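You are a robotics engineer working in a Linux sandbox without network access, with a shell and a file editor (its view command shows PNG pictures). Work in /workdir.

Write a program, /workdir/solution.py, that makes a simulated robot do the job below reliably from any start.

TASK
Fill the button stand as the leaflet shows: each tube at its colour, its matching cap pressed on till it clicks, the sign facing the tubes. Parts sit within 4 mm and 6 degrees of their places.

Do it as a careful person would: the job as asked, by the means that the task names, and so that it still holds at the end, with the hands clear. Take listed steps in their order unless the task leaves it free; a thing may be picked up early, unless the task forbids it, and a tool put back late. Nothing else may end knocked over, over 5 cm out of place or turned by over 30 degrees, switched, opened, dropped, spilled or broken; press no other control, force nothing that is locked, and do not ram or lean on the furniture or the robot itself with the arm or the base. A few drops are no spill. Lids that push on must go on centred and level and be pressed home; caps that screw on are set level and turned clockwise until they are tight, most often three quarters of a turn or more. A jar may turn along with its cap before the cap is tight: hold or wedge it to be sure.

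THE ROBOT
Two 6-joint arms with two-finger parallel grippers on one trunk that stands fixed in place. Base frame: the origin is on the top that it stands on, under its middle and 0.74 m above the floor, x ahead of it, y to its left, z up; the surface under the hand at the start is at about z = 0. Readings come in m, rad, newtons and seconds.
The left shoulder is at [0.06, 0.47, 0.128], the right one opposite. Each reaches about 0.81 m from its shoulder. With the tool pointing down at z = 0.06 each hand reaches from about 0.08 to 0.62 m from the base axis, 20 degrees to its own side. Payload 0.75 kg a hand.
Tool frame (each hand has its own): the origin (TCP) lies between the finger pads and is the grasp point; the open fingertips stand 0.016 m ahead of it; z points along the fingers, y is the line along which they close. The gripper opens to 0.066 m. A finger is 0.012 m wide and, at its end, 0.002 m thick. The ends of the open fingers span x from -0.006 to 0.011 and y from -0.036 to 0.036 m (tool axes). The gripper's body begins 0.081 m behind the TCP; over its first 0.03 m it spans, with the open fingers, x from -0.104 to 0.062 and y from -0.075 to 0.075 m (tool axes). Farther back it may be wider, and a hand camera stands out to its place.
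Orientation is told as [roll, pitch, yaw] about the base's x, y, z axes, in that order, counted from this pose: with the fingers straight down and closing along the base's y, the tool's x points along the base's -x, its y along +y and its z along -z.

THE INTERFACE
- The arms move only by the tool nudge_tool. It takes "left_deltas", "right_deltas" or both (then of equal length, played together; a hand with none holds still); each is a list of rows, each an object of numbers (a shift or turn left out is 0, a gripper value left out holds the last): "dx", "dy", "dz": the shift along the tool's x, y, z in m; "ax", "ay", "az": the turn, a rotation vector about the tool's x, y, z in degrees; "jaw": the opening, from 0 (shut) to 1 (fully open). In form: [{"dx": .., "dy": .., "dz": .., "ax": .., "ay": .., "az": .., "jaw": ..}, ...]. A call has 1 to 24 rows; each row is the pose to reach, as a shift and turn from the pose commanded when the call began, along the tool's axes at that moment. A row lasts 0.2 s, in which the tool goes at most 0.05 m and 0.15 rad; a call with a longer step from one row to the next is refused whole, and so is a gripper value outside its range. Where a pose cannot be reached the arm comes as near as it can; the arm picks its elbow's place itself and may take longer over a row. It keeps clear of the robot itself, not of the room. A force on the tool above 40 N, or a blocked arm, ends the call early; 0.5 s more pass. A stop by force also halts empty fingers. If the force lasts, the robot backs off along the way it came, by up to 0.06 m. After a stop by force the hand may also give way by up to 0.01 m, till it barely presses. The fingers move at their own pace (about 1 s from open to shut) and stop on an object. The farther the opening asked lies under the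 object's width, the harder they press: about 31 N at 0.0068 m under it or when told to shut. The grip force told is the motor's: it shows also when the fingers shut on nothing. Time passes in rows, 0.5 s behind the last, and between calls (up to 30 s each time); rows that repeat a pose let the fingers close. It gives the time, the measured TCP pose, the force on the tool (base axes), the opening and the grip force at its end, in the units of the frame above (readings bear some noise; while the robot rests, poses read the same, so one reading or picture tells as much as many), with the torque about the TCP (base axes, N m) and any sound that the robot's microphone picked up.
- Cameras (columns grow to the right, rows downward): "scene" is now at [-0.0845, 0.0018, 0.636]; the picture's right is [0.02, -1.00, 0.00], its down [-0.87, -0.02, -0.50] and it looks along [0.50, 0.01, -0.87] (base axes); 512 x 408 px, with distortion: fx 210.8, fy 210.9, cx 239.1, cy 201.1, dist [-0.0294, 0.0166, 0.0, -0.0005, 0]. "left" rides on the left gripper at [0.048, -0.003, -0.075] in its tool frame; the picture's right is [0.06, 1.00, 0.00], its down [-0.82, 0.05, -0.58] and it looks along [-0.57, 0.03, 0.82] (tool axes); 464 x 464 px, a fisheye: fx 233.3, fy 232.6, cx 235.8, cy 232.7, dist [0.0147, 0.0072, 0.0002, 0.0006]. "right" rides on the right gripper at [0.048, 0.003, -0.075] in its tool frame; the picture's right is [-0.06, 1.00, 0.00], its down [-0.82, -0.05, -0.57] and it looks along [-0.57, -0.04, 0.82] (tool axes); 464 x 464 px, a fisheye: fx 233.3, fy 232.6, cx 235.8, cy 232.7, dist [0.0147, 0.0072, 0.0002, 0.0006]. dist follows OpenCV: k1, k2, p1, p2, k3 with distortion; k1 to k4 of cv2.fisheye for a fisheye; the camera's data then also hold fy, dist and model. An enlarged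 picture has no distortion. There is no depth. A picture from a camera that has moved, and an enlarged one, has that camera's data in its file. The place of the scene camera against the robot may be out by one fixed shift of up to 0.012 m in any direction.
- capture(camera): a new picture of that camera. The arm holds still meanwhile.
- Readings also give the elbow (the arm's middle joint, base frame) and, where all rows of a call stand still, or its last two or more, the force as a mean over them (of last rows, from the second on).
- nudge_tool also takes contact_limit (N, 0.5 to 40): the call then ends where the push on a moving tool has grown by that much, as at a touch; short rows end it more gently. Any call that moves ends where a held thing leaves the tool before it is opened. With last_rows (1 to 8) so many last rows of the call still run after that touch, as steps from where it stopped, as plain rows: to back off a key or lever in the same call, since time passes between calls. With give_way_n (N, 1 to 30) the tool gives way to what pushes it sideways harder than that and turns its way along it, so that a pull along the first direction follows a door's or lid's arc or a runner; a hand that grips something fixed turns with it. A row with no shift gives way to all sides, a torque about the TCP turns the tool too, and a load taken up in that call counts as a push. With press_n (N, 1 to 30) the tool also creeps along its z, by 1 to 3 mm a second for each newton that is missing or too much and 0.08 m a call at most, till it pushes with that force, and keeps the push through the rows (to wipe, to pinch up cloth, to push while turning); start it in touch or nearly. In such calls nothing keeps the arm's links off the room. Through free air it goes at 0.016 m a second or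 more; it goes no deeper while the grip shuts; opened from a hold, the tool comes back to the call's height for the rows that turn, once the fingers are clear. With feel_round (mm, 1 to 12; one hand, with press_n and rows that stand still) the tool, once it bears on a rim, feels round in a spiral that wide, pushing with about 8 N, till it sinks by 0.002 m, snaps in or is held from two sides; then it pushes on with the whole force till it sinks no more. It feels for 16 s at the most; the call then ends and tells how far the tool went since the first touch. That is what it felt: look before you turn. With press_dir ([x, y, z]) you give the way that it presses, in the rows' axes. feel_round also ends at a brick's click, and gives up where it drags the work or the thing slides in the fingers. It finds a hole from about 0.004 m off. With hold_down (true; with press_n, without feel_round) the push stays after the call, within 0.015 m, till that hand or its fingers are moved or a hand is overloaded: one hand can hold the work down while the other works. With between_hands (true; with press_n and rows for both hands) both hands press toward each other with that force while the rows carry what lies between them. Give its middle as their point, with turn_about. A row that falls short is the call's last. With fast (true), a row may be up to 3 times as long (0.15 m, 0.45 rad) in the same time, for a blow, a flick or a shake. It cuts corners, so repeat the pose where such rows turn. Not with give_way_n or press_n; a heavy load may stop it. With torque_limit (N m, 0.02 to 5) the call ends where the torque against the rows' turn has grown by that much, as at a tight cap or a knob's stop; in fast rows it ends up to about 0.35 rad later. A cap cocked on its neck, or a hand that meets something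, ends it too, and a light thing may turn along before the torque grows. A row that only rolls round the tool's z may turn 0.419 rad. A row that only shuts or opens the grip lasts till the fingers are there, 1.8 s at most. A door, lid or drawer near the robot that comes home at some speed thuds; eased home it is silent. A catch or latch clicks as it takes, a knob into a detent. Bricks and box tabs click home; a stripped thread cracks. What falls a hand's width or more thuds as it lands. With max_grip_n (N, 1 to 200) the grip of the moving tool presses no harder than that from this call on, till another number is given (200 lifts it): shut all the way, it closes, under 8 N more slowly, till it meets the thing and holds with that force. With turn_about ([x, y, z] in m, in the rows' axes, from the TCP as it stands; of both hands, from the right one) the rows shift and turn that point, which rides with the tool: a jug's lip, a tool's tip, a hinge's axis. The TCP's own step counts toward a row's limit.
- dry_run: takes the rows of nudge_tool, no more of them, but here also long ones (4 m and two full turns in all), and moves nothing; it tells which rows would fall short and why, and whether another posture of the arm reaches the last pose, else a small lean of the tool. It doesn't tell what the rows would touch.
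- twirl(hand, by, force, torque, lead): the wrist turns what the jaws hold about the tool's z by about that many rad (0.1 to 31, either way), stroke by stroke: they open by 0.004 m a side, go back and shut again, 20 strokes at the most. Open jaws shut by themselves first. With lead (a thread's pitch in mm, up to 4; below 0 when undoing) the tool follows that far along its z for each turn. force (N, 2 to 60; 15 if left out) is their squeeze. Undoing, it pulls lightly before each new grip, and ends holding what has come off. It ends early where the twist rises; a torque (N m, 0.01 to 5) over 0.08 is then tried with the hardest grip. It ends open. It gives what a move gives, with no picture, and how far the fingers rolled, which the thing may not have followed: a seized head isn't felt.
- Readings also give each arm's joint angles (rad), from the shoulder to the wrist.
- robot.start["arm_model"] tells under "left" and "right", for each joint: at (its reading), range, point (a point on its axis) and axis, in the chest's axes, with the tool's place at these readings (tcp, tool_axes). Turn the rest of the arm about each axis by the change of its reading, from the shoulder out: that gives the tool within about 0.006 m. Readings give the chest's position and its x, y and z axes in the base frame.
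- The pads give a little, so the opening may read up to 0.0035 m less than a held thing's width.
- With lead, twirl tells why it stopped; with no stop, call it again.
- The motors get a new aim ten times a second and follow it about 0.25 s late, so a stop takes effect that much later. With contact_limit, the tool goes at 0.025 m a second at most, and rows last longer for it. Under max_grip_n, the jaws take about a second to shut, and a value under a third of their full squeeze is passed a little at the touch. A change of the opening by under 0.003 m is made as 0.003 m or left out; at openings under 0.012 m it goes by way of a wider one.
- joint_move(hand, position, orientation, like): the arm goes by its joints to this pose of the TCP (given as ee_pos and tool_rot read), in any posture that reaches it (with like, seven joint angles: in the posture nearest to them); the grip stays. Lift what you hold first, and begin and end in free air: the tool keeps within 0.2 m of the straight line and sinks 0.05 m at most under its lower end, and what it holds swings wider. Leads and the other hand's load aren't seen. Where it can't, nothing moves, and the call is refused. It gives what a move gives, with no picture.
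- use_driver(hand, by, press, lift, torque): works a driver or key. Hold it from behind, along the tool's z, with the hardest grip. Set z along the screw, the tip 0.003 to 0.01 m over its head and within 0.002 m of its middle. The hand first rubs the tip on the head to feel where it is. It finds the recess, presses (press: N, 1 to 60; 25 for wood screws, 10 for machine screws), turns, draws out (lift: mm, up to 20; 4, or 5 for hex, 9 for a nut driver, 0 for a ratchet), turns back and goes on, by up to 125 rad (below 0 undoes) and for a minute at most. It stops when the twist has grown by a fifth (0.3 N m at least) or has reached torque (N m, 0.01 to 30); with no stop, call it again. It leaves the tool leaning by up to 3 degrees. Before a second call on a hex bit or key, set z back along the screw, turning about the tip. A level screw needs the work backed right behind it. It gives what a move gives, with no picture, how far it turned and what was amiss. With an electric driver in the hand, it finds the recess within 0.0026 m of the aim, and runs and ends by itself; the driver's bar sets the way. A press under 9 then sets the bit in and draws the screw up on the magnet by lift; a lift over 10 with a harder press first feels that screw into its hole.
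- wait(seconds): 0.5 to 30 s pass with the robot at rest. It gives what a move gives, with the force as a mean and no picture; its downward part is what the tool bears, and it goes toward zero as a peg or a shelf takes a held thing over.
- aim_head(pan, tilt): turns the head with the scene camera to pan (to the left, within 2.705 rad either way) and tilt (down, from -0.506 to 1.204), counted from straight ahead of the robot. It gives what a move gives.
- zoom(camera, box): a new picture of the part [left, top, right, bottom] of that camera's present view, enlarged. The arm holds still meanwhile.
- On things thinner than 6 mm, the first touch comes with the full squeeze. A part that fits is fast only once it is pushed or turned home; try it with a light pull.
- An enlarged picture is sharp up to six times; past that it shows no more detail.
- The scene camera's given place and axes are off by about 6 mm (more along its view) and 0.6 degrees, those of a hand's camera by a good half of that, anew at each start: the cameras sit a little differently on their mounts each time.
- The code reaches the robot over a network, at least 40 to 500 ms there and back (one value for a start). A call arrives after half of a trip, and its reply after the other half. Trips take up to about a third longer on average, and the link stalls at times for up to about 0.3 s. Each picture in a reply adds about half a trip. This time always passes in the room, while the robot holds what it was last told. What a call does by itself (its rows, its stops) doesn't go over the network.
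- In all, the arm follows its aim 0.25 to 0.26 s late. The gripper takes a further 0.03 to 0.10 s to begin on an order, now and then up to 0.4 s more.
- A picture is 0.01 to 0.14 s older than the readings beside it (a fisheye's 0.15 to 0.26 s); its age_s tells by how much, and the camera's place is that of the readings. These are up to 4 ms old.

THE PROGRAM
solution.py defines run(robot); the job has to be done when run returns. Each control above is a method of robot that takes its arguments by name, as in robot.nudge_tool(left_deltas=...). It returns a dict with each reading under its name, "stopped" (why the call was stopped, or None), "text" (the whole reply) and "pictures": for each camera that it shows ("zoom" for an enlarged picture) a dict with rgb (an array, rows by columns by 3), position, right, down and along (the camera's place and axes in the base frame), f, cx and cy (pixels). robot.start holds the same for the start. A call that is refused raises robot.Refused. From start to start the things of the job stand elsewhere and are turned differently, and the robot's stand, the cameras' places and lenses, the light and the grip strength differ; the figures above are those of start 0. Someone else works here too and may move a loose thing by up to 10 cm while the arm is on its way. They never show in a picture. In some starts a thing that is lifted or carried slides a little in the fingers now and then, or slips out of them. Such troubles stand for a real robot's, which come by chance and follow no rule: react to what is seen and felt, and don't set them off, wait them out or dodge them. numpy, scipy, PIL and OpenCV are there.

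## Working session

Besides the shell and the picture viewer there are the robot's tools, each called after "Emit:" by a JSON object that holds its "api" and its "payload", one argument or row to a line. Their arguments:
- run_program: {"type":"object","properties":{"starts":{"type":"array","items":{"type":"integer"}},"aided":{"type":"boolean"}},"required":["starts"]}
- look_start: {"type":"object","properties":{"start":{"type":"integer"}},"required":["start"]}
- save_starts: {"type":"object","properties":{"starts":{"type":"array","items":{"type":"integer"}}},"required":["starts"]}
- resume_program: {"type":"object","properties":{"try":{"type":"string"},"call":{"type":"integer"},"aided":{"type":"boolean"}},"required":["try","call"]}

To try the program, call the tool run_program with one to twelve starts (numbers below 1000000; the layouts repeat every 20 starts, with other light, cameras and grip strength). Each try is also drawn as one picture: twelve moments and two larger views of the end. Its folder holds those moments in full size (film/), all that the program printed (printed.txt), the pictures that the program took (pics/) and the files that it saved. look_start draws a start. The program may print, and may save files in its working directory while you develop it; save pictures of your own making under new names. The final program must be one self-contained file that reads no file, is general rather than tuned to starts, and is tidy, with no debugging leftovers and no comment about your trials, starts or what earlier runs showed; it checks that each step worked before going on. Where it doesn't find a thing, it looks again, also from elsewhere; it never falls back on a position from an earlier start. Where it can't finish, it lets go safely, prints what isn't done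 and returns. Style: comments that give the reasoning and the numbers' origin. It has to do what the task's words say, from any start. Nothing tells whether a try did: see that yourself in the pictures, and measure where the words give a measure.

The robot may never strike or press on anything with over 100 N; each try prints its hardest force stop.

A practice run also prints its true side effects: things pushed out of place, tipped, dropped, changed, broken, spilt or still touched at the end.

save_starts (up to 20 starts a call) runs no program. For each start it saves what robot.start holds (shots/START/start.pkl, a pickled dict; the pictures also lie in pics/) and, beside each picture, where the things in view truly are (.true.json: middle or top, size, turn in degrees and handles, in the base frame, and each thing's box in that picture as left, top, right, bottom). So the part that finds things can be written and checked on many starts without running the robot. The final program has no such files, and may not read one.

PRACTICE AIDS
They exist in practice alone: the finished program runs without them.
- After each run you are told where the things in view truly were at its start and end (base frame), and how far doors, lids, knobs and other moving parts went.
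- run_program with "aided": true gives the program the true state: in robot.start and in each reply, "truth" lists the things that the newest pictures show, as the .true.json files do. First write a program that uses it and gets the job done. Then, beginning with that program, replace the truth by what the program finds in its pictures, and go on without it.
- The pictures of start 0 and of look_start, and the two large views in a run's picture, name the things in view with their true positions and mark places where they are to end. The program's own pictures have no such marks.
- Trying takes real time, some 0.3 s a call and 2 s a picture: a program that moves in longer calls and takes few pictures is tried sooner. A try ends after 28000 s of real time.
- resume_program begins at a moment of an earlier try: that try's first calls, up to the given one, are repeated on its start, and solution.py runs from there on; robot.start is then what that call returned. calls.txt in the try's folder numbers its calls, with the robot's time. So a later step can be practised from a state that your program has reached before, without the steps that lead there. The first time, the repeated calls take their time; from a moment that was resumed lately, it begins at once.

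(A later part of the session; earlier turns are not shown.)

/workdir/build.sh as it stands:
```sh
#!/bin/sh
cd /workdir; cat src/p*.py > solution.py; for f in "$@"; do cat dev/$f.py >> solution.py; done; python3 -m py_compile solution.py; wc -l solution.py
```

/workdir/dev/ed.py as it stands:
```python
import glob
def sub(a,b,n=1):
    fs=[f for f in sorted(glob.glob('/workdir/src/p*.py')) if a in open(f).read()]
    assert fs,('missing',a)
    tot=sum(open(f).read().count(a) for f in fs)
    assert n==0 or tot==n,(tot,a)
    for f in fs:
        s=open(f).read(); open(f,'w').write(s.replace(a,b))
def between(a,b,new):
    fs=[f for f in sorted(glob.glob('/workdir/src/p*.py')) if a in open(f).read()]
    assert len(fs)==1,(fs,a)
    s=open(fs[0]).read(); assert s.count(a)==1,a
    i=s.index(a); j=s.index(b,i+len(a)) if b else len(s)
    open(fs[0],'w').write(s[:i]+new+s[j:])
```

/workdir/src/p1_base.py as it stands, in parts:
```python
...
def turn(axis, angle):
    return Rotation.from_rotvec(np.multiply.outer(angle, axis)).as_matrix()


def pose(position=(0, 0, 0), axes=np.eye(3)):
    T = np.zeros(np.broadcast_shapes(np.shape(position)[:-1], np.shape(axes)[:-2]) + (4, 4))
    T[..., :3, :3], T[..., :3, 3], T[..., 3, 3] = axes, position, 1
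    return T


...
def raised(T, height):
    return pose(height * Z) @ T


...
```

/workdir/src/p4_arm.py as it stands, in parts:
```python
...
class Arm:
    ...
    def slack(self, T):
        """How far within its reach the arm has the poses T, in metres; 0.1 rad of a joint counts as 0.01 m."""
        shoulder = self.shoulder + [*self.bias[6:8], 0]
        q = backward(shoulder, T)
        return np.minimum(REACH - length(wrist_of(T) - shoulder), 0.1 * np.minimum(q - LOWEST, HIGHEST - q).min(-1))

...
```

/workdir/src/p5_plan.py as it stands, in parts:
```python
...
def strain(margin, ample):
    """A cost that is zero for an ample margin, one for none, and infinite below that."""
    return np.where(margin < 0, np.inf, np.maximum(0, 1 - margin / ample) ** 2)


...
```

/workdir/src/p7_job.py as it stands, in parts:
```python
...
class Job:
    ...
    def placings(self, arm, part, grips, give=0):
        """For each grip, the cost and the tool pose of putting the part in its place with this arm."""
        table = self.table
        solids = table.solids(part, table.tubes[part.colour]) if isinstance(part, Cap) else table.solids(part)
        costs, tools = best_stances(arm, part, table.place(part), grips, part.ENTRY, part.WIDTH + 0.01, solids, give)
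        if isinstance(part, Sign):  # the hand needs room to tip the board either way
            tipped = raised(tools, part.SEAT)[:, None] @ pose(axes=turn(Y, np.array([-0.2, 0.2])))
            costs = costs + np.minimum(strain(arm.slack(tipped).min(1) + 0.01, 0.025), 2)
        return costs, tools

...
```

```bash
cd /workdir; cat src/p3_things.py
```

```text
# ---------------------------------------------------------------- the things (all sizes measured in the pictures)

DOWN = np.diag([-1.0, 1.0, -1.0])
PAD = 0.004 * X  # the middle of a fingertip lies this far off the TCP


def attitude(heading, tilt):
    """Tool axes with the fingers down, leaning out by tilt toward heading, and closing across that heading."""
    return turn(Z, heading) @ turn(Y, -tilt) @ DOWN


def pinch(point, heading, tilt, depth):
    """A thing's pose in the tool frame when its point lies between the pads, that far behind the fingertips."""
    return inv(pose(point, attitude(heading, tilt)) @ pose((depth - 0.016) * Z - PAD))


def box_skin(low, high, spacing):
    axes = [np.linspace(a, b, int(np.ceil((b - a) / spacing)) + 1) for a, b in zip(low, high)]
    points = np.stack(np.meshgrid(*axes), -1).reshape(-1, 3)
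    return points[np.any(np.isclose(points, low) | np.isclose(points, high), axis=1)]


class Solid:
    """A box, or a cylinder about z, that stands on the origin of T and reaches by half along x and y."""

    def __init__(self, T, half, height, is_round=False):
        self.T, self.is_round = T @ pose(height / 2 * Z), is_round
        self.half = np.r_[half, height / 2]

    def distance(self, points):
        q = np.abs(apply(inv(self.T), points))
        if self.is_round:
            q[..., 0], q[..., 1] = np.hypot(q[..., 0], q[..., 1]), 0
        q -= self.half
        return length(np.maximum(q, 0)) + np.minimum(q.max(-1), 0)


class Thing:
    """T is its pose in the base frame. merit(pic, T) tells roughly how well a picture shows it at the poses T
    of the camera's frame, and edges(eye) what an exact fit goes by."""

    T = None
    pivot = np.zeros(3)
    least_hits, least_share = 40, 0

    def align(self, pictures, T, cov, about=None, other_starts=(), share=0):
        """The pose near T at which the pictures show it, or None. T is uncertain by cov in the frame about, which
        is a level one at the thing's pivot unless it is given. At least that share of its edges has to be found."""
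        if about is None:
            about = upright(T @ pose(self.pivot), apply(T, self.pivot)[2])
        views = [(pic, self.edges, lambda x, eye=inv(pic.T): eye @ nudged(T, x, about)) for pic in pictures]
        fit = best_fit(views, cov, lambda x: sum(self.merit(pic, place(x)) for pic, _, place in views), 0.55, other_starts)
        shown = all(self.shows(pic, place(fit.x)) for pic, _, place in views)
        if not shown or fit.hits < self.least_hits or fit.share < max(share, self.least_share):
            return None
        return nudged(T, fit.x, about)

    def shows(self, pic, T):
        return True


class Stand(Thing):
    """Its frame lies in the middle of its top, x along the row of holes, y toward the slot."""

    name, least_hits, least_share = "stand", 50, 0.42
    HALF, HEIGHT = np.array([0.125, 0.055]), 0.040
    HOLES, HOLE_RADIUS, HOLE_DEPTH = np.array([[x, -0.012, 0] for x in (-0.087, -0.029, 0.029, 0.087)]), 0.018, 0.026
    MARKS, MARK_HALF = HOLES * X - 0.043 * Y, (0.017 * X, 0.007 * Y)
    SLOT, SLOT_HALF = 0.0385 * Y, (0.0708 * X, 0.0032 * Y)
    SURROUND = box_skin([-0.14, -0.07, 0], [0.14, 0.07, 0], 1)

    def __init__(self):
        self.colours = None  # of the marks, along x
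        self.filled = {}  # for each colour that has its tube: how high the top button stands over the hole

    def hole(self, colour):
        return self.HOLES[self.colours.index(colour)]

    def in_sight(self, points, eye):
        """Which points of the top aren't hidden from the eye by the tubes."""
        way, free = eye - points, np.ones(len(points), bool)
        for colour, height in self.filled.items():
            to_hole = (self.hole(colour) - points)[:, :2]
            along = np.clip(np.sum(to_hole * way[:, :2], 1) / np.sum(way[:, :2] ** 2, 1), 0, height / max(eye[2], height))
            free &= length(along[:, None] * way[:, :2] - to_hole) > Cap.RADIUS + 0.001
        return free

    def solids(self):
        return [Solid(raised(self.T, -self.HEIGHT), self.HALF, self.HEIGHT)]

    def edges(self, eye):
        edges, wood = Edges(), label_set(WOOD, SHADE)
        for hole, mark, colour in zip(self.HOLES, self.MARKS, self.colours):
            edges.arc(hole, self.HOLE_RADIUS, radial(around(32)), -LUMA, label_set(HOLLOW, SHADE, WOOD), wood)
            edges.rectangle(mark, *self.MARK_HALF, 0.003, TINT[colour] - TINT[WOOD], label_set(colour), wood)
        edges.rectangle(self.SLOT, *self.SLOT_HALF, 0.004, -LUMA, wood | label_set(HOLLOW, BLACK), wood)
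        a, b = self.HALF[0] * X, self.HALF[1] * Y
        for out, along in ((a, b), (-a, b), (b, a), (-b, a)):
            if (eye - out) @ unit(out) < -0.005:  # the far edges stand against the table, the near ones against a dim side
                edges.line(out - along, out + along, unit(out), 0.005, X - Z, wood, label_set(GREY))
            elif (eye - out) @ unit(out) > 0.1 * eye[2]:
                edges.line(out - along, out + along, unit(out), 0.005, LUMA, wood, label_set(WOOD, SHADE, HOLLOW))
        edges.keep(self.in_sight(edges.arrays()[0], eye))
        return edges

    def merit(self, pic, T):
        cross = np.array([[0, 0, 0], X, -X, Y, -Y])
        wood = [[x, y, 0] for x in np.linspace(-0.116, 0.116, 9) for y in (0.018, 0.05)]
        wood += [[x, y, 0] for x in np.linspace(-0.116, 0.116, 5) for y in (-0.012, -0.046)]
        beyond = [[x, y, 0] for x in np.linspace(-0.11, 0.11, 5) for y in (-0.066, 0.066)]
        beyond += [[x, y, 0] for x in (-0.137, 0.137) for y in (-0.04, 0, 0.04)]
        merit = pic.score(T, wood, {WOOD: 1, SHADE: 0.2, GREY: -1.5}) + pic.score(T, beyond, {WOOD: -0.7})
        merit += pic.score(T, self.SLOT + np.linspace(-0.06, 0.06, 5)[:, None] * X, {HOLLOW: 0.5, SHADE: 0.5, GREY: -0.5})
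        for hole, mark, colour in zip(self.HOLES, self.MARKS, self.colours or [None] * 4):
            gains = dict.fromkeys(range(4) if colour is None else [colour], 2)
            if colour in self.filled:
                merit += pic.score(T, hole + self.filled[colour] * Z + 0.009 * cross, gains)
                merit += pic.score(T, mark + cross * [0.012, 0.004, 0], {colour: 1})
            else:
                merit += pic.score(T, hole + 0.011 * cross, {HOLLOW: 1, SHADE: 1, WOOD: -0.3, GREY: -0.5})
                merit += pic.score(T, mark + cross * [0.012, 0.004, 0], {**gains, GREY: -0.5})
        return merit


class Leaflet(Thing):
    """Only an obstacle: a white board that leans back. Its frame lies in the middle of its foot, y to the back."""

    name, least_merit = "leaflet", 18
    HALF, SLANT = 0.21, pose(axes=turn(X, np.radians(-28)))

    def solids(self):
        return [Solid(self.T @ self.SLANT @ pose(0.03 * Y), (self.HALF, 0.03), 0.30),
                Solid(self.T @ pose(0.13 * Y), (self.HALF, 0.065), 0.12)]

    def merit(self, pic, T):
        def border(by):
            return ([[x, 0, -by] for x in np.linspace(-0.2, 0.2, 24)]
                    + [[side * (self.HALF + by), 0, z] for side in (-1, 1) for z in np.linspace(0.01, 0.28, 14)])

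        return sum(pic.whiter(T @ self.SLANT, border(-by), border(2 * by)) for by in (0.005, 0.012)) / 2


class Part(Thing):
    """A thing to be put in. WIDTH lies between the fingers, which open by GAPE more to take it. The hand looks
    at it from RISE above the grip. It goes SEAT deep into its place, which is first seen from ENTRY above.
    In the fingers it may turn by about SWAY degrees about the tool's axes, and by any of PIVOTS after a knock."""

    SWAY, PIVOTS = (0.75, 1.5, 0.75), (-12, -7.5, -4, 4, 7.5, 12)
    done, berths = False, pose()[None]  # the ways in which it can be in its place, home or not

    @property
    def least_opening(self):
        return min(0.7 * self.WIDTH, self.WIDTH - 0.0035)

    def certainty(self, pictures, T):
        """From 1 up, a fit at T can be trusted."""
        return 1


class RoundPart(Part):
    """A tube or a cap. Its frame lies in the middle of its underside, and a coloured button shows on top.

    One that has fallen lies on its side, with its x axis straight down, or upside down.
    """

    BUTTON, GAPE = 0.0125, 0.022
    clicked = True  # a tube needs no click
    turns = turns_at(0, around(24))

    def __init__(self, colour):
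        self.colour, self.name = colour, f"{COLOURS[colour]} {type(self).__name__.lower()}"
        self.pivot = self.TOP * Z
        lying = turns_at(self.RADIUS, around(12)) @ pose(axes=turn(Y, np.pi / 2)) @ pose(-self.HEIGHT / 2 * Z)
        upturned = pose(self.HEIGHT * Z, turn(Y, np.pi))[None]
        self.rests = [pose()[None], lying, upturned][:self.RESTS]  # the ways it can rest on the table, by their tumbles

    def solids(self):
        return [Solid(self.T, (self.RADIUS, self.RADIUS), self.HEIGHT, True)]

    def skin(self):
        return np.concatenate([self.RADIUS * radial(around(10)) + z * Z for z in np.arange(0, self.HEIGHT, 0.018)])

    def middle(self, T):
        return apply(T, self.HEIGHT / 2 * Z)

    def doubt(self, T, mm, height):
        return doubts([mm, mm, height], [0.5, 0.5, 1.5 * mm * (tumbles(T) == 1)])

    def grips(self, T):
        """Poses in the tool frame for taking it at T, and their costs.

        For an upright one, a tilted hand reaches farther but sees the top less well. A fallen one is best taken so
        that the hand can tip it back by a quarter turn, and set it down so without touching the table.
        """
        if not tumbles(T):
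            tilts = np.radians([4, 11, 18, 24, 29])
            return np.array([pinch(self.GRIP * Z, 0, tilt, self.DEPTH) for tilt in tilts]), 6 * (tilts - 0.15) ** 2
        grips = np.array([pinch(z * Z, 0, tilt, 0.7 * self.DEPTH) for z in self.FALLEN_GRIPS for tilt in around(72)])
        tools = self.rests[tumbles(T) - 1][0] @ self.turns @ inv(grips)[:, None]
        return grips, np.minimum(table_costs(tools).min(1), 4) + 10 * np.repeat(self.GRIP - np.array(self.FALLEN_GRIPS), 72)

    def is_handy(self, held):
        """Whether the hand's camera sees the top and the way down, as it does with the grips for an upright one."""
        return -0.1 < np.arctan2(-held[0, 2], -held[2, 2]) < 0.65

    def ring(self, pic, T, radius, gains):
        return pic.score(T, self.TOP * Z + radius * radial(around(12)), gains)

    def button_merit(self, pic, T):
        return sum(self.ring(pic, T, radius, {self.colour: gain})
                   for radius, gain in ((0.006, 0.5), (0.0105, 0.5), (0.015, -0.4), (0.02, -0.2)))

    def white_ring(self, pic, T):
        out = radial(around(12))
        return pic.whiter(T, 0.016 * out + (self.TOP - 0.003) * Z, 0.026 * out + (self.TOP - 0.003) * Z)

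    def end_merit(self, pic, T):
        """Which end is which: the button shows if the top is toward the camera, and never near the underside."""
        facing = np.clip(4 * unit(inv(T)[..., :3, 3] - self.HEIGHT / 2 * Z)[..., 2], -1, 1)
        top, *bottom = (pic.total(pic.vivid[self.colour], T, z * Z + 0.006 * radial(around(12)))
                        for z in (self.TOP, -0.013, -0.005, 0.003))
        return facing * np.where(facing > 0, top - 5, np.max(bottom, 0)) / 2

    def shows(self, pic, T):
        """In the hand's shadow a green button is as dark as the sign's board, and a cap no paler than the table."""
        if tumbles(pic.T @ T):
            return isinstance(self, Cap) or self.merit(pic, T[None])[0] > 0.6 * self.least_merit
        return self.ring(pic, T, 0.008, {self.colour: 1, BOARD: self.colour == GREEN}) >= 4


class Tube(RoundPart):
    RADIUS, BORE, HEIGHT, TOP = 0.016, 0.015, 0.090, 0.0855
    WIDTH, GRIP, DEPTH, RISE, SEAT, ENTRY = 0.032, 0.070, 0.014, 0.052, Stand.HOLE_DEPTH, 0.108
    RESTS, FALLEN_GRIPS, FALLEN_SHARE = 2, (0.069, 0.048), 0.33
    least_merit, sure_merit = 12, 14

    def edges(self, eye):
        edges, out, colour = Edges(), radial(around(48)), label_set(self.colour)
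        edges.cylinder(eye, self.RADIUS, 0, self.HEIGHT, OUTLINE, ~label_set(HOLLOW, BLACK))
        if eye[2] > self.HEIGHT:
            # The rim is paler than what shows through the mouth, most of all in the channel that the colour lacks.
            edges.arc(self.HEIGHT * Z, self.BORE, out, -np.eye(3)[TINT[self.colour].argmin()])
            # The top button may lie a millimetre off the axis, so only a few points of its far edge count.
            far = out[::3][out[::3] @ unit(eye * [1, 1, 0]) < -0.2]
            edges.arc(self.TOP * Z, self.BUTTON, far, TINT[self.colour] - 1, colour, ~colour)
        return edges

    def clues(self, pic):
        return pic.pastel[self.colour] > 0.5

    def merit(self, pic, T):
        """The stack of buttons makes the clear tube busy with edges, against plain table or wood."""
        if tumbles(pic.T @ T[0]):
            return self.lying_merit(pic, T)
        edges = Edges()
        edges.cylinder(inv(T[0])[:3, 3], self.RADIUS, 0, self.HEIGHT, OUTLINE)
        points, _, outward = edges.arrays()[:3]
        return self.button_merit(pic, T) + sum(gain * pic.total(pic.busy, T, points + offset * unit(outward), 0.3)
                                               for offset, gain in ((-0.004, 0.1), (-0.0005, 0.2), (0.0015, -0.2), (0.004, -0.1)))

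    def lying_merit(self, pic, T):
        """A pastel band, with none beside it and beyond its ends."""
        band = [[0, y, z] for y in (-0.009, 0, 0.009) for z in np.linspace(0.004, 0.083, 9)]
        beside = [[0, y, z] for y in (-0.026, -0.018, 0.018, 0.026) for z in np.linspace(0.004, 0.083, 5)]
        beside += [[0, y, z] for y in (-0.006, 0.006) for z in (-0.016, -0.008, 0.095, 0.103)]
        pastel = pic.pastel[self.colour]
        return pic.total(pastel, T, band) - pic.total(pastel, T, beside) + self.end_merit(pic, T)

    def far_merit(self, pic, T):
        """From afar an upright tube is a button without a white ring, with a pastel stack under it."""
        return (self.button_merit(pic, T) - 0.5 * self.white_ring(pic, T)
                + pic.total(pic.pastel[self.colour], T, np.linspace(0.012, 0.047, 8)[:, None] * Z))


class Cap(RoundPart):
    RADIUS, BORE, BODY, HEIGHT, TOP = 0.019, 0.0162, 0.016, 0.0194, 0.0194
    WIDTH, GRIP, DEPTH, RISE, SEAT, ENTRY = 0.038, 0.0105, 0.007, 0.04, 0.014, 0.065
    RESTS, FALLEN_GRIPS, FALLEN_SHARE = 3, (0.0095,), 0.55
    SWAY, PIVOTS = (0.15, 0.3, 0.15), ()  # it is too light and flat to turn
    least_hits, least_merit, sure_merit, clicked = 25, 13, 17, False

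    def edges(self, eye):
        edges, colour = Edges(), label_set(self.colour)
        edges.cylinder(eye, self.RADIUS, 0, self.BODY, OUTLINE)
        if eye[2] > self.BODY:
            edges.cylinder(eye, self.BUTTON, self.BODY, self.TOP, TINT[self.colour] - 1.3, colour, ~colour)
        if eye[2] < 0:
            edges.arc(0 * Z, self.BORE, radial(around(48)), -LUMA)
        return edges

    def clues(self, pic):
        """Where a fallen one may be: within its radius of something white."""
        return cv2.distanceTransform(np.uint8(pic.pale < 1.15), cv2.DIST_L2, 3) < self.RADIUS * pic.f[0] / pic.T[2, 3]

    def merit(self, pic, T):
        return (self.button_merit, self.lying_merit, self.upturned_merit)[tumbles(pic.T @ T[0])](pic, T)

    def lying_merit(self, pic, T):
        """The top of its wall is a well lit strip, paler than its ends and the table."""
        arc = self.RADIUS * radial(np.pi + np.linspace(-0.9, 0.9, 7))
        strip = sum(pic.paler(T, arc + inside * Z, arc + outside * Z, 0.8)
                    for inside, outside in ((0.002, -0.003), (0.005, -0.008), (0.014, 0.019), (0.011, 0.024)))
        return 0.55 * strip + self.end_merit(pic, T)

    def upturned_merit(self, pic, T):
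        """Its rim is a pale ring, with no colour in it."""
        out = radial(around(20))
        rim = np.minimum(*(pic.paler(T, 0.0176 * out, radius * out, 0.8) for radius in (0.0135, 0.023)))
        return rim + pic.score(T, 0.006 * out, dict.fromkeys((RED, YELLOW, GREEN, BLUE, HOLLOW, BLACK, BOARD), -0.5))

    def far_merit(self, pic, T):
        return self.button_merit(pic, T) + 0.5 * self.white_ring(pic, T)


class Sign(Part):
    """A dark green board with wooden edges. Its frame lies in the middle of its lower edge; the print faces -y."""

    name, least_merit = "sign", 20
    HALF, HEIGHT, IN_HOLDER = 0.070, 0.160, 0.005
    WIDTH, GRIP, GAPE, RISE, SEAT, ENTRY = 0.004, 0.142, 0.03, 0.045, 0.026, 0.05
    SURROUND = box_skin([-0.085, -0.015, -0.02], [0.085, 0.015, 0.175], 1)
    SWAY = (0.75, 7, 0.75)  # it hangs in the pads as on a hinge
    turns, rests, pivot = pose()[None], [turns_at(0, around(12))], 0.1 * Z
    # Home, or with one corner on the slot's bottom and the lower edge on the slot's other end.
    berths = np.array([pose(), *(pose([-0.012 * side, 0, 0.0135], turn(Y, 0.19 * side)) for side in (-1, 1))])

    def solids(self):
        return [Solid(self.T, (self.HALF, self.WIDTH / 2), self.HEIGHT)]

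    def skin(self):
        return box_skin([-self.HALF, -0.002, 0], [self.HALF, 0.002, self.HEIGHT], 0.018)

    def doubt(self, T, mm, height):
        return doubts([mm, mm, height], [0.5, 0.5, 2])

    def grips(self, T):
        """Poses in the tool frame, and their costs. The hand takes the top edge, best near the middle, where the
        board's weight doesn't twist it in the pads. It may lean along the board to reach farther."""
        grips, costs = [], []
        for heading in (0, np.pi):
            for tilt in np.radians(np.arange(-10, 71, 10)):
                for x in np.linspace(-0.056, 0.056, 9):
                    held = pinch(x * radial(heading) + self.GRIP * Z, heading, tilt, 0.009)
                    gap = Solid(held, (self.HALF, 0.08), self.HEIGHT).distance(BODY).min()
                    if gap > 0.012:
                        grips.append(held)
                        costs.append(300 * x**2 + 0.3 * tilt**2 + strain(gap, 0.025))
        return np.array(grips), np.array(costs)

    def certainty(self, pictures, T):
        """Seen edge on, a tipped board looks like a level one. So 35 points of its face's outline have to show."""
        eyes = apply(inv(T), [pic.T[:3, 3] for pic in pictures])
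        return max(len(match_edges(pic, inv(pic.T) @ T, self.edges(eye), 1.5)[0]) * (abs(unit(eye - self.pivot)[1]) > 0.3)
                   for pic, eye in zip(pictures, eyes)) / 35

    def far_merit(self, pic, T):
        """Its face's colour along its lower half and up its sides, clear of the lettering, and not round it."""
        xs, zs = np.linspace(-0.064, 0.064, 7), np.linspace(0.034, 0.153, 7)
        board = [[x, 0, z] for x in xs for z in zs if z < 0.08 or z > 0.15 or abs(x) > 0.06]
        beyond = [[x, 0, z] for x in (-0.077, 0.077) for z in zs] + [[x, 0, z] for x in xs for z in (0.168, -0.008)]
        front, back = (pic.score(T, board, gains) - pic.score(T, beyond, gains)
                       for gains in ({BOARD: 1}, {SHADE: 1, HOLLOW: 1, WOOD: 0.6}))
        return np.where(inv(T)[..., 1, 3] < 0, front, back)

    def edges(self, eye):
        """The outline of its wooden sides that are toward the eye, and of its green face if that is."""
        edges, wood, middle = Edges(Stand.HEIGHT), label_set(WOOD, SHADE, HOLLOW), self.HEIGHT / 2 * Z
        a, b, thick = self.HALF * X, self.HEIGHT / 2 * Z, self.WIDTH / 2 * Y
        facing = np.sign(eye[1]) if abs(eye[1]) > 0.012 else 0
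        if facing < 0:
            edges.rectangle(middle - thick, a, b, 0.004, -LUMA, label_set(BOARD), ~label_set(BOARD, BLACK))
        for out, along in ((a, b), (-a, b), (b, a), (-b, a)):
            ends, shown = middle + out + np.array([-along, along]), (eye - middle - out) @ out > 0
            step = TINT[WOOD] - 0.75 if out is b and shown else 0.6 * TINT[WOOD] - 1  # the top is well lit, the rest dim
            if not shown:
                if facing > 0:
                    edges.line(*(ends + thick), unit(out), 0.004, step, wood)
                continue
            for side in {-1, 1} - {facing}:
                edges.line(*(ends + side * thick), side * Y, 0.003, step, wood)
            for end, way in zip(ends, (-along, along)):
                if (eye - end) @ way < 0:
                    edges.line(end - thick, end + thick, unit(way), 0.0008, OUTLINE, wood)
                elif out is b:
                    edges.line(end - thick, end + thick, unit(way), 0.0008, LUMA, wood, wood)
        return edges

    def merit(self, pic, T):
        """Seen edge on, it is a wooden strip, whose top is better lit than its end."""
        near = np.sign(inv(T[0])[0, 3]) * X
        corner, wood = self.HALF * near + self.HEIGHT * Z, {WOOD: 1, SHADE: 1, HOLLOW: 1}
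        steps = np.linspace(0.002, 0.138, 18)[:, None]
        strip = np.concatenate([corner - steps * near, corner - 1.14 * steps * Z])
        merit = pic.score(T, strip, wood) - 0.25 * sum(pic.score(T, strip + y * Y, wood) for y in (-0.008, -0.004, 0.004, 0.008))
        steps = np.array([[0.001], [0.002], [0.004], [0.007], [0.011]])
        return merit + pic.paler(T, corner - steps * near, corner - steps * Z) + self.far_merit(pic, T)
```

```bash
cd /workdir; cat src/p2_fit.py src/p5_plan.py src/p6_table.py; cat dev/signonly.py dev/rec.py dev/ss.py
```

```text
# ---------------------------------------------------------------- laying models of things over pictures

def label_set(*labels):
    return np.isin(LABELS, labels)


ANY = label_set(*LABELS)
OUTLINE = np.zeros(3)  # in place of a colour step: the outermost edge, whichever way its step goes


class Edges:
    """Points on a thing's visible edges, in its own frame.

    Each has the edge's direction, the way out of the face that it bounds, and its looks: the colour step
    expected across it (inside minus outside) and the labels allowed on its two sides. Points that lie under the
    height floor of the base frame count as hidden.
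    """

    def __init__(self, floor=-np.inf):
        self.parts, self.floor = [], floor

    def add(self, points, along, outward, step, inside=ANY, outside=ANY):
        self.parts.append([np.broadcast_to(a, (len(points), np.shape(a)[-1]))
                           for a in (points, along, outward, unit(step), inside, outside)])

    def line(self, a, b, outward, spacing, *looks):
        a, b = np.array(a, float), np.array(b, float)
        n = max(2, int(length(b - a) / spacing))
        self.add(a + (b - a) * ((np.arange(n) + 1.0) / (n + 1))[:, None], unit(b - a), outward, *looks)

    def rectangle(self, centre, a, b, spacing, *looks):
        """The rectangle that reaches from the centre by the vectors a and b, either way."""
        for out, along in ((a, b), (-a, b), (b, a), (-b, a)):
            self.line(centre + out - along, centre + out + along, unit(out), spacing, *looks)

    def arc(self, centre, radius, outward, *looks):
        self.add(centre + radius * outward, np.cross(Z, outward), outward, *looks)

    def cylinder(self, eye, radius, bottom, top, *looks):
        """The outline of a cylinder about z: the far edge of an end that shows, the near edge of one that doesn't."""
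        out = radial(around(48))
        near = out @ eye > radius
        for z, way in ((bottom, -Z), (top, Z)):
            if (eye - z * Z) @ way > 0:
                self.arc(z * Z, radius, out[~near], *looks)
            else:
                self.add(z * Z + radius * out[near], np.cross(Z, out[near]), way + out[near], *looks)
        if near.any() and top - bottom > 0.01:
            for side in radial(bearing(eye) + np.array([-1, 1]) * np.arccos(radius / length(eye[:2]))):
                self.line(radius * side + bottom * Z, radius * side + top * Z, side, 0.003, *looks)

    def keep(self, mask):
        self.parts = [[column[mask] for column in self.arrays()]]

    def arrays(self):
        return [np.concatenate(column) for column in zip(*self.parts)]


def match_edges(pic, T, edges, reach):
    """Seeks each edge point up to reach pixels across its edge; T is the model's pose in the camera's frame.

    Gives the points that were found, their pixels, the directions across, and how many were in view.
    """
    points, along, outward, step, inside, outside = edges.arrays()
    uv, ahead, out = (pic.pixels(apply(T, points + 1e-4 * d)) for d in (0, along, outward))
    tangent = unit(ahead - uv)
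    normal = tangent[:, ::-1] * [1, -1]
    normal *= np.sign(np.sum((out - uv) * normal, 1))[:, None]
    offsets = np.arange(-reach - 1.5, reach + 1.6, 0.5)
    grid = uv[:, None] + offsets[:, None] * normal[:, None]
    signed = step.any(1)[:, None]
    stride = tangent * np.where(signed, 0.7, 1.4)  # faint outlines are averaged over a longer stretch
    profile = np.mean([pic.sample(grid + k * stride[:, None]) for k in range(-2, 3)], 0)
    change, offsets, grid = profile[:, :-4] - profile[:, 4:], offsets[2:-2], grid[:, 2:-2]
    drop = np.where(signed, np.einsum("nkc,nc->nk", change, step), length(change))
    rows = np.arange(len(uv))
    floor = np.where(signed, 0.035, max(0.016, 1.5 * pic.grain))
    fit = (inside[rows[:, None], pic.label_at(grid - 2.5 * normal[:, None])]
           & outside[rows[:, None], pic.label_at(grid + 2.5 * normal[:, None])] & (drop > floor))
    fit[:, 1:-1] &= (drop[:, 1:-1] >= drop[:, :-2]) & (drop[:, 1:-1] > drop[:, 2:])
    fit[:, [0, -1]] = False
    merit = fit * np.where(signed, drop * np.exp(-0.5 * (offsets / reach) ** 2),
                           np.minimum(drop, 2.2 * floor) * (2 + offsets / reach))
    best = np.clip(merit.argmax(1), 1, len(offsets) - 2)
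    a, b, c = (drop[rows, best + k] for k in (-1, 0, 1))
    shift = offsets[best] + 0.25 * (a - c) / np.minimum(a - 2 * b + c, -1e-6)  # the top of a parabola
    seen = pic.shows(uv, 4) & (apply(T, points)[:, 2] > 0.01) & (apply(pic.T @ T, points)[:, 2] > edges.floor)
    found = seen & fit.any(1)
    return points[found], (uv + shift[:, None] * normal)[found], normal[found], seen.sum()


class Fit:
    """Finds unknowns x (before the pictures: zero, with covariance cov) that lay models' edges on the pictures'.

    Each view is (picture, edges_of, place): place(x) is the model's pose in the camera's frame, and edges_of(eye)
    gives the edges that show from the eye's position in the model's frame. False matches get little weight.
    """

    def __init__(self, views, cov, start, reaches=(6, 4, 2.5, 2)):
        prior, x = inv(cov), np.array(start, float)
        for reach in reaches:
            self.matches = [match_edges(pic, place(x), edges_of(inv(place(x))[:3, 3]), reach)
                            for pic, edges_of, place in views]

            def misses(x):
                return np.concatenate([np.sum((pic.pixels(apply(place(x), points)) - uv) * normal, 1)
                                       for (pic, _, place), (points, uv, normal, _) in zip(views, self.matches)])

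            for scale in (0.6, 0.4, 0.3):
                r = misses(x)
                J = np.stack([(misses(x + 1e-6 * e) - r) / 1e-6 for e in np.eye(len(x))], 1)
                weight = 1 / (1 + (r / (scale * reach)) ** 2) ** 2
                information = J.T @ (J * weight[:, None]) + prior
                x = x - np.linalg.solve(information, J.T @ (weight * r) + prior @ x)
        self.x, self.cov = x, inv(information)
        self.hits = int(np.sum(np.abs(misses(x)) < 1))
        self.share = self.hits / max(1, sum(match[3] for match in self.matches))


def best_fit(views, cov, merit, enough, other_starts=()):
    """A fit from the best guess by merit. If it finds under that share of the edges, other starts are tried too."""
    fit = Fit(views, cov, search(merit, cov))
    for start in (np.zeros(len(cov)), *other_starts):
        if fit.share < enough:
            fit = max(fit, Fit(views, cov, start), key=lambda fit: fit.hits)
    return fit


def search(merit, cov, rounds=7, n=300):
    """Coarse alignment: draws unknowns by their covariance, then again and again round the best of them."""
    rng = np.random.default_rng(0)
    prior, mean, spread = inv(cov), np.zeros(len(cov)), 2 * cov
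    for k in range(rounds):
        x = rng.multivariate_normal(mean, spread, 4 * n if k == 0 else n)
        x[0] = mean
        best = x[np.argsort(0.5 * np.einsum("ni,ij,nj->n", x, prior, x) - merit(x))[:n // 10]]
        mean, spread = best[:8].mean(0), 1.2 * np.cov(best.T)
    return best[0]


def doubts(mm, degrees):
    """The covariance of a twist whose shifts and turns are each uncertain by that much."""
    return np.diag(np.maximum(np.r_[np.multiply(mm, 0.001), np.radians(degrees)], 1e-5) ** 2)


# ---------------------------------------------------------------- choosing grips and ways

TABLE = Solid(pose(-0.1 * Z), (2, 2), 0.1)
MAST = [Solid(pose(), (0.055, 0.055), 0.04, True), Solid(pose(-0.01 * X), (0.04, 0.04), 0.7, True)]
# The gripper's body as the robot's data give it, its camera, and the wrist behind it.
BODY = np.concatenate([box_skin([-0.104, -0.075, -0.111], [0.062, 0.075, -0.081], 0.03),
                       box_skin([0.035, -0.02, -0.09], [0.064, 0.02, -0.062], 0.02),
                       box_skin([-0.06, -0.05, -0.23], [0.045, 0.05, -0.14], 0.05)])


def finger_skin(opening):
    """Points on the fingers: wedges that grow by 0.54 mm in thickness and 0.34 mm in width per mm from the tip."""
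    return np.array([[PAD[0] + x * (0.006 + 0.17 * back), side * (opening / 2 + y * min(0.002 + 0.54 * back, 0.042)),
                      0.016 - back]
                     for back in (0, 0.01, 0.02, 0.032, 0.045, 0.06, 0.078)
                     for x in (-1, 0, 1) for y in (0, 1) for side in (-1, 1)])


def hand_skin(opening):
    return np.concatenate([finger_skin(opening), BODY])


def hand_solids(T):
    """The fingers, the gripper's body and the wrist of a hand at the tool pose T."""
    return [Solid(T @ pose([x, 0, z]), half, height) for x, z, half, height in (
        (0.004, -0.02, (0.012, 0.035), 0.036), (0.004, -0.081, (0.019, 0.06), 0.061), (0.05, -0.09, (0.015, 0.02), 0.028),
        (-0.021, -0.111, (0.083, 0.075), 0.03), (-0.008, -0.26, (0.053, 0.05), 0.15))]


def clearance(T, skin, solids):
    """The least distance from the points of the skin, in each of the frames T, to the solids (0.1 m at most)."""
    points, least = apply(T, skin), np.full(len(T), 0.1)
    size = length(skin).max()
    for solid in solids:
        near = solid.distance(T[:, :3, 3]) < size + 0.05
        if near.any():
            least[near] = np.minimum(least[near], solid.distance(points[near]).min(-1))
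    return least


def strain(margin, ample):
    """A cost that is zero for an ample margin, one for none, and infinite below that."""
    return np.where(margin < 0, np.inf, np.maximum(0, 1 - margin / ample) ** 2)


def table_costs(tools):
    """The hand works with its jaws level, and its body over the table."""
    lowest = (tools[..., 2, :3] @ BODY.T).min(-1) + tools[..., 2, 3]
    return np.where(np.abs(tools[..., 2, 1]) < 0.13, strain(lowest - 0.005, 0.025), np.inf)


def stance_costs(arm, tools, rise, opening, solids, give):
    """How ill the arm can stand at each of the tool poses, and rise straight up from there by that much."""
    costs = table_costs(tools) + strain(np.minimum(arm.slack(tools), arm.slack(raised(tools, rise))) + give, 0.05)
    able = np.isfinite(costs)
    if able.any():
        skin, T = hand_skin(opening), tools[able]
        gap = np.min([clearance(raised(T, h), skin, solids) for h in (0, rise / 2, rise)], 0)
        roll = backward(arm.shoulder, T)[:, [3, 5]]
        costs[able] += 2 * strain(gap - 0.003 + give, 0.015) + 0.03 * np.sum(roll**2, 1)
        for M in arm.mishaps:
            apart = length((T - M)[:, :2, 3]) / 0.03 + np.linalg.norm((T - M)[:, :3, :3], axis=(1, 2)) / 0.5
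            costs[able] += np.exp(-apart**2)
    return costs


def best_stances(arm, thing, T, grips, rise, opening, solids, give=0):
    """For each grip, the cost and the tool pose of the best turn in which the arm has the thing at T."""
    tools = T @ thing.turns @ inv(grips)[:, None]
    costs = stance_costs(arm, tools.reshape(-1, 4, 4), rise, opening, solids, give).reshape(tools.shape[:2])
    return costs.min(1), tools[np.arange(len(grips)), costs.argmin(1)]


def chart(arm, T):
    """A tool pose as the wrist's bearing, distance and height from the shoulder, and the tool's heading and tilt.

    Straight lines in these terms stay within reach, and keep a held thing upright.
    """
    w, heading = wrist_of(T) - arm.shoulder, bearing(T[:3, 1]) - np.pi / 2
    return np.array([bearing(w), length(w[:2]), w[2], wrap(heading - bearing(w)),
                     np.arctan2(T[:3, 2] @ radial(heading), -T[2, 2])])


def unchart(arm, c):
    R = attitude(c[:, 0] + c[:, 3], c[:, 4])
    return pose(arm.shoulder + c[:, 1:2] * radial(c[:, 0]) + c[:, 2:3] * Z + HAND * R[..., 2], R)


def find_way(arm, goal, skin, solids, margin=0.025):
    """Tool poses that lead to the goal: the shortest of many ways over two corners that keeps the margin.

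    Toward its ends, which may lie closer to things than that, the margin tapers off.
    """
    ends, scale = np.array([chart(arm, arm.tool), chart(arm, goal)]), np.array([0.45, 1, 1, 0.1, 0.2])
    rng = np.random.default_rng(0)
    n = 400
    detours = rng.uniform([-0.35, -0.2, 0, -1.2, -0.3], [0.35, 0.08, 0.22, 1.2, 0.1], (n, 2, 5))
    detours *= rng.random((n, 2, 5)) < [0.35, 0.55, 0.9, 0.15, 0.1]
    detours[:n // 8, :, [0, 3, 4]] = detours[0] = 0
    corners = np.concatenate([np.tile(ends[:1], (n, 1, 1)), ends + detours, np.tile(ends[1:], (n, 1, 1))], 1)
    legs = length(np.diff(corners, axis=1) * scale) + 1e-6
    end_tools = unchart(arm, ends)
    end_gaps, end_slack = clearance(end_tools, skin, solids) - 0.003, min(0, arm.slack(end_tools).min() - 0.001)
    best, best_spare = None, -0.012
    for k in np.argsort(legs.sum(1)):
        marks = np.r_[0, np.cumsum(legs[k])]
        s = np.linspace(0, marks[-1], int(marks[-1] / 0.015) + 2)
        tools = unchart(arm, np.stack([np.interp(s, marks, c) for c in corners[k].T], 1))
        if arm.slack(tools).min() < end_slack:
            continue
        need = np.minimum(margin, np.minimum(end_gaps[0] + 0.15 * s, end_gaps[1] + 0.15 * s[::-1]))
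        spare = (clearance(tools, skin, solids) - need).min()
        if spare > best_spare:
            best, best_spare = [*tools[1:-1], goal], spare
        if spare >= 0:
            break
    if best is None:
        raise Setback(f"the {arm.name} arm has no free way")
    return best


# ---------------------------------------------------------------- what lies where

# Places all over the part of the table that the hands reach, in random order.
PLACES = np.random.default_rng(0).permutation(np.mgrid[-0.05:0.7:0.003, -0.55:0.55:0.003, 0:1].reshape(3, -1).T)


def places_near(point, radius):
    return PLACES[length((PLACES - point)[:, :2]) < radius]


def refine(pic, merit, T, cov):
    """The merit of the best pose near T, and that pose; cov holds in a level frame."""
    about = upright(T, T[2, 3])

    def merits(x):
        return merit(pic, inv(pic.T) @ nudged(T, x, about))

    x = search(merits, cov, 5, 150)
    return merits(x[None])[0], nudged(T, x, about)


def best_match(pic, merit, mask, seen_at, frames, cov, places=PLACES, tries=300):
    """Tries a thing in each of the frames at those places over which, at the height seen_at, the mask is set."""
    places = places[pic.look_up(mask, pic.project(places + seen_at * Z), False)][:tries]
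    if not len(places):
        return -np.inf, None
    T = (pose(places)[:, None] @ frames).reshape(-1, 4, 4)
    return best_of(refine(pic, merit, T[k], cov) for k in np.argsort(-merit(pic, inv(pic.T) @ T))[:4])


def best_of(finds):
    return max(finds, key=lambda find: find[0])


class Table:
    """The things of the job and the obstacles, as the pictures last showed them."""

    def __init__(self, link):
        self.link, self.stand, self.leaflet, self.sign = link, Stand(), Leaflet(), Sign()
        self.tubes, self.caps = [Tube(c) for c in range(4)], [Cap(c) for c in range(4)]
        self.parts = [*self.tubes, *self.caps, self.sign]
        self.holder, self.correction, self.whole = [], None, None

    def solids(self, *without):
        things = [thing for thing in (self.stand, self.leaflet, *self.parts) if thing not in without]
        return MAST + self.holder + [solid for thing in things if thing.T is not None for solid in thing.solids()]

    def place(self, part):
        """The pose in which the part is to end."""
        stand = self.stand
        if part is self.sign:
            return stand.T @ pose(stand.SLOT - part.SEAT * Z)
        foot = stand.hole(part.colour) - stand.HOLE_DEPTH * Z
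        return stand.T @ pose(foot + (Tube.HEIGHT - Cap.SEAT) * Z if isinstance(part, Cap) else foot)

    def is_near_place(self, part):
        return length((part.T - self.place(part) @ part.berths)[:, :3, 3]).min() < 0.012

    def survey(self, in_hand):
        """Finds everything with the scene camera. A part that doesn't show is left without a pose."""
        self.whole = whole = self.link.capture("scene")
        if self.correction is None:
            self.find_stand(whole)
        whole.T = self.correction @ whole.T
        self.follow_stand(whole)
        foot = (whole.pale[:-3] > 1.1) & (whole.pale[:-3] > whole.pale[3:] + 0.12)
        merit, T = best_match(whole, self.leaflet.merit, foot, 0, turns_at(0, np.radians(np.arange(-130, -45, 3))),
                              doubts([25, 6, 0], [0, 0, 2]), PLACES[np.abs(PLACES[:, 1]) < 0.4])
        if merit > self.leaflet.least_merit:
            self.leaflet.T = T
        pictures = [self.link.zoom("scene", whole, box_skin([0.05, y, 0], [0.58, y + 0.5, 0.05], 1))
                    for y in (-0.04, -0.46)]
        for part in self.parts:
            if part in in_hand:
                part.T = None
            elif not part.done:
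                self.spot(part, pictures)
        sign = self.sign
        if sign.T is not None and not sign.done:
            self.orient_sign(self.link.zoom("scene", whole, apply(sign.T, sign.SURROUND)))

    def rough_stand(self, whole):
        """The stand's rough pose, from a search of the whole table, and an enlarged picture of it."""
        stand = self.stand
        _, T = best_match(whole, stand.merit, whole.labels == WOOD, stand.HEIGHT, turns_at(stand.HEIGHT, around(48)),
                          doubts([6, 6, 0], [0, 0, 3]))
        if T is None:
            raise Setback("the stand doesn't show")
        return T, self.link.zoom("scene", whole, apply(T, stand.SURROUND))

    def find_stand(self, whole):
        """The stand lies level and its size is known, so the first sight of it also corrects the camera's pose."""
        stand = self.stand
        T, close = self.rough_stand(whole)
        _, T = refine(close, stand.merit, T, doubts([3, 3, 8], [0, 0, 1.5]))
        marks = close.label_at(close.project(apply(T, stand.MARKS))).tolist()
        if sorted(marks) != [RED, YELLOW, GREEN, BLUE]:
            raise Setback("the stand's colour marks don't show")
        stand.colours = marks
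        seen = stand.align([close], T, doubts([5, 5, 8], [0.6, 0.6, 2]))
        if seen is None:
            raise Setback("the stand doesn't show")
        stand.T = upright(seen, stand.HEIGHT)
        self.correction = stand.T @ inv(seen)

    def follow_stand(self, whole):
        """Looks for the stand where it was, else anywhere; what is in it has moved along."""
        stand, cov = self.stand, doubts([4, 4, 0.5], [0, 0, 2])
        seen = stand.align([self.link.zoom("scene", whole, apply(stand.T, stand.SURROUND))], stand.T, cov)
        if seen is None:
            T, close = self.rough_stand(whole)
            seen = stand.align([close], T, cov)
        if seen is None:
            raise Setback("the stand doesn't show")
        T = upright(seen, stand.HEIGHT)
        for part in self.parts:
            if part.done:
                part.T = T @ inv(stand.T) @ part.T
        stand.T = T

    def levels(self, places):
        """Sorts places into those on the open table and those on the stand, each with its height."""
        on_stand = np.all(np.abs(apply(inv(self.stand.T), places)[:, :2]) < self.stand.HALF + 0.005, -1)
        on_table = ~on_stand
        if self.leaflet.T is not None:
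            x, y, _ = apply(inv(self.leaflet.T), places).T
            on_table &= (np.abs(x) > self.leaflet.HALF + 0.03) | (y < -0.01)
        return (0, places[on_table]), (self.stand.HEIGHT, places[on_stand])

    def spot(self, part, pictures, places=PLACES):
        """Seeks a part in the pictures: in its place, else upright at one of the places, else fallen."""
        cov = doubts([3, 3, 3], [1, 3, 0]) if part is self.sign else doubts([3, 3, 0], [0, 0, 0])
        berths = self.place(part) @ part.berths
        merit, T = best_of(refine(pic, part.far_merit, berth, cov) for pic in pictures for berth in berths)
        if merit < part.least_merit or length((T - berths)[:, :2, 3]).min() > 0.008:
            spot_upright = self.spot_sign if part is self.sign else self.spot_round
            merit, T = best_of(spot_upright(part, pic, places) for pic in pictures)
            if part is not self.sign and merit < part.sure_merit:
                merit, T = best_of([(merit, T), *(find for pic in pictures for find in self.spot_fallen(part, pic, places))])
        part.T = T if merit >= part.least_merit else None

    def spot_sign(self, sign, pic, places):
        return best_of(best_match(pic, sign.far_merit, np.isin(pic.labels, face), 0.095, turns_at(sign.IN_HOLDER, around(36)),
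                                  doubts([10, 10, 0], [0, 0, 6]), self.levels(places)[0][1])
                       for face in ([BOARD], [SHADE, HOLLOW]))

    def spot_round(self, part, pic, places):
        return best_of(best_match(pic, part.far_merit, pic.labels == part.colour, level + part.TOP, pose(level * Z)[None],
                                  doubts([3, 3, 0], [0, 0, 0]), some) for level, some in self.levels(places))

    def spot_fallen(self, part, pic, places):
        """The best finds for each way and level that the part may have fallen to, clear of the other things.

        Its colour tells less now, so its outline has to show too.
        """
        for level, free in self.levels(places):
            for solid in self.solids(part):
                free = free[solid.distance(free + (level + 0.015) * Z) > 0.007]
            for rest in part.rests[1:]:
                merit, T = best_match(pic, part.merit, part.clues(pic), level + 0.018, raised(rest, level),
                                      part.doubt(rest[0], 3, 1), free, 1000)
                if T is not None and tumbles(T) == 1:
                    ways = nudged(T, np.outer(around(2), np.eye(6)[5]), pose(part.middle(T)))
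                    merit, T = best_of(refine(pic, part.merit, way, part.doubt(T, mm, 1)) for way in ways for mm in (3, 10))
                if merit >= part.least_merit and part.align([pic], T, part.doubt(T, 3, 2.5), share=part.FALLEN_SHARE) is not None:
                    yield merit, T

    def orient_sign(self, pic):
        sign = self.sign
        seen = sign.align([pic], sign.T, doubts([6, 10, 3], [1, 0.5, 4]))
        if self.is_near_place(sign):
            sign.T = sign.T if seen is None else seen
        else:
            sign.T = upright(sign.T if seen is None else seen, sign.IN_HOLDER)
            self.holder = [Solid(upright(sign.T, 0), (0.08, 0.03), 0.03)]
_run1=Job.run
def _only(self):
    self.table.parts=self.table.parts
    for p in self.table.parts[:8]: p.skip=True
    w=Job.work_on
    def work(self,part):
        if getattr(part,'skip',0): raise StopIteration
        w(self,part)
    self.link.call("aim_head", pan=0, tilt=1.0)
    part=self.table.sign
    for _ in range(4):
        try: self.work_on(part)
        except Setback as why: print(f"{part.name}: {why}")
        if part.done: break
    for arm in self.arms: self.park(arm)
Job.run=_only


# ======== development recorder (not part of the final program)
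import pickle as _pk, traceback as _tb, sys as _sys
_LOG=[]; _NOTES=[]
def _where():
    return '>'.join(f.name for f in _tb.extract_stack() if f.name in vars(Job) and f.name not in('run','work_on') and f.name not in('attempt','finish') or f.name in('settle','lower','jaws'))
_call0=Link.call
def _call(self,name,**kw):
    r=_call0(self,name,**kw)
    e=dict(n=len(_LOG)+1,name=name,where=_where(),kw={k:(v if 'deltas' not in k else (len(v),v[-1])) for k,v in kw.items()},stopped=r['stopped'],text=r['text'],truth=r.get('truth'),
           state={k:v for k,v in self.state.items() if k.startswith(('left_','right_','clock'))},notes=[])
    j=_JOB[0]
    if hasattr(j,'table'):
        e['arms']={a.name:dict(tool=a.tool,mount=a.mount.copy(),held=a.held,load=a.load and a.load.name) for a in j.arms}; e['stand']=j.table.stand.T
    _LOG.append(e)
    return r
Link.call=_call
def note(*a):
    if _LOG: _LOG[-1]['notes'].append(a)
_fit0=Fit.__init__
def _fit(self,views,cov,start,*a):
    _fit0(self,views,cov,start,*a)
    for pic,ed,place in views:
        _LOG[pic.n-1]['notes'].append(('fit',dict(thing=getattr(getattr(ed,'__self__',None),'name','fingers'),x=self.x,start=start,hits=self.hits,share=self.share,C=place(self.x),C0=place(0*self.x),T=pic.T@place(self.x),white=pic.white,cov=cov,cam=pic.T)))
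_pic0=Picture.__init__
def _pic(self,*a):
    _pic0(self,*a); self.n=len(_LOG)
Picture.__init__=_pic
Fit.__init__=_fit
_print=print
def print(*a):
    note('print',' '.join(map(str,a)))
    if str(a[0]).startswith(('Not done','All tubes')): _print(*a)
_JOB=[None]
_init0=Job.__init__
def _init(self,robot):
    _JOB[0]=self; _init0(self,robot)
Job.__init__=_init
_run0=run
def run(robot):
    try: _run0(robot)
    finally: _pk.dump(_LOG,open('log.pkl','wb'))
# ss.py RUN : sign-step summary
import sys; args=sys.argv[1:]; sys.argv=['x']
from lg import *
for d in sorted(glob.glob(f'/workdir/runs/{args[0]}*'),key=lambda d:int(d.split('start')[-1])):
    log=getlog(d); tr={}; S0=None; o=[]; F=0
    for l in log:
        tr.update({t['name']:t for t in l['truth'] or []})
        if S0 is None and 'button stand' in tr: S0=tr['button stand']
        if 'put_sign' in l['where']: F=max(F,*(length(l['state'][h+'_contact_force']) for h in('left','right')))
        for n in l['notes']:
            if n[0]=='print' and n[1].startswith(('corn','sign')):
                v=n[1]
                if v.startswith('corn'):
                    x=np.array(v.replace('[',' ').replace(']',' ').split()[1:],float); v=f"d{x[0]*1e3:.0f}/{x[1]*1e3:.0f} x{x[2]:.0f} t{x[6]:.0f}"
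                o.append(f"{l['n']}:{v}")
    st=tr['button stand']; S=pose(st['centre'][:2]+[.04],turn(Z,np.radians(st['yaw']))); t=tr['buttons sign']
    print(d.split('start')[-1],f"F{F:.0f} stand{length(np.subtract(st['centre'],S0['centre']))*1e3:.0f} end{f(apply(inv(S),t['centre'])-[0,.0382,.054],1e3)}t{t['tilt']} |",'; '.join(o))
```

```bash
cd /workdir/dev; python3 - <<'E'
from ed import *
sub('''            tipped = raised(tools, part.SEAT)[:, None] @ pose(axes=turn(Y, np.array([-0.2, 0.2])))
            costs = costs + np.minimum(strain(arm.slack(tipped).min(1) + 0.01, 0.025), 2)''',
'''            slack = np.min([arm.slack(raised(tools, part.SEAT) @ pose(axes=turn(Y, tip))) for tip in (-0.2, 0.2)], 0)
            costs = costs + np.minimum(strain(slack + 0.01, 0.025), 2)''')
E
cd ..; ./build.sh signonly rec
```

```text
1880 solution.py
```

Emit:
{"api": "run_program", "payload": {
  "starts": [102],
  "aided": true
}}

```text
start 102: the program ran to its end; ended at 156 s after 93 calls; force stops 0; side effects: none; picture: runs/023_start102/film.png
truly, at the start (base frame, m): button stand middle [0.255, 0.022, 0.02], turned -21.0 degrees; red button tube middle [0.411, 0.355, 0.045], turned 113.0 degrees; yellow button tube middle [0.406, 0.283, 0.045], turned 52.0 degrees; green button tube middle [0.209, 0.207, 0.045], turned -143.0 degrees; blue button tube middle [0.272, 0.222, 0.045], turned -81.0 degrees; buttons sign middle [0.39, -0.273, 0.085], turned -91.0 degrees; red button cap middle [0.275, -0.153, 0.01], turned 97.0 degrees; yellow button cap middle [0.134, -0.119, 0.01], turned 170.0 degrees; green button cap middle [0.216, -0.189, 0.01], turned -91.0 degrees; blue button cap middle [0.201, -0.257, 0.01], turned 63.0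 degrees; sign holder middle [0.39, -0.273, 0.015], turned -91.0 degrees; leaflet middle [0.566, 0.004, 0.133], turned -85.0 degrees; purple sieve middle [0.335, 0.558, 0.012], turned 35.0 degrees
truly, at the end (base frame, m): button stand middle [0.254, 0.022, 0.02], turned -21.0 degrees; red button tube middle [0.411, 0.355, 0.045], turned 113.0 degrees; yellow button tube middle [0.406, 0.283, 0.045], turned 52.0 degrees; green button tube middle [0.209, 0.207, 0.045], turned -143.0 degrees; blue button tube middle [0.272, 0.222, 0.045], turned -81.0 degrees; buttons sign middle [0.267, 0.058, 0.094], turned -21.0 degrees; red button cap middle [0.275, -0.153, 0.01], turned 97.0 degrees; yellow button cap middle [0.134, -0.119, 0.01], turned 170.0 degrees; green button cap middle [0.216, -0.189, 0.01], turned -91.0 degrees; blue button cap middle [0.201, -0.257, 0.01], turned 63.0 degrees; purple sieve middle [0.335, 0.558, 0.012], turned 35.0 degrees; orange sieve middle [0.21, 0.558, 0.012], turned -65.0 degrees; sign holder middle [0.386, -0.273, 0.015], turned -91.0 degrees; green sieve middle [0.335, 0.688, 0.012], turned -15.0 degrees; catch pan middle [0.21, 0.688, 0.012], turned -90.0 degrees; bead funnel middle [0.445, 0.71, 0.035], turned -90.0 degrees
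```

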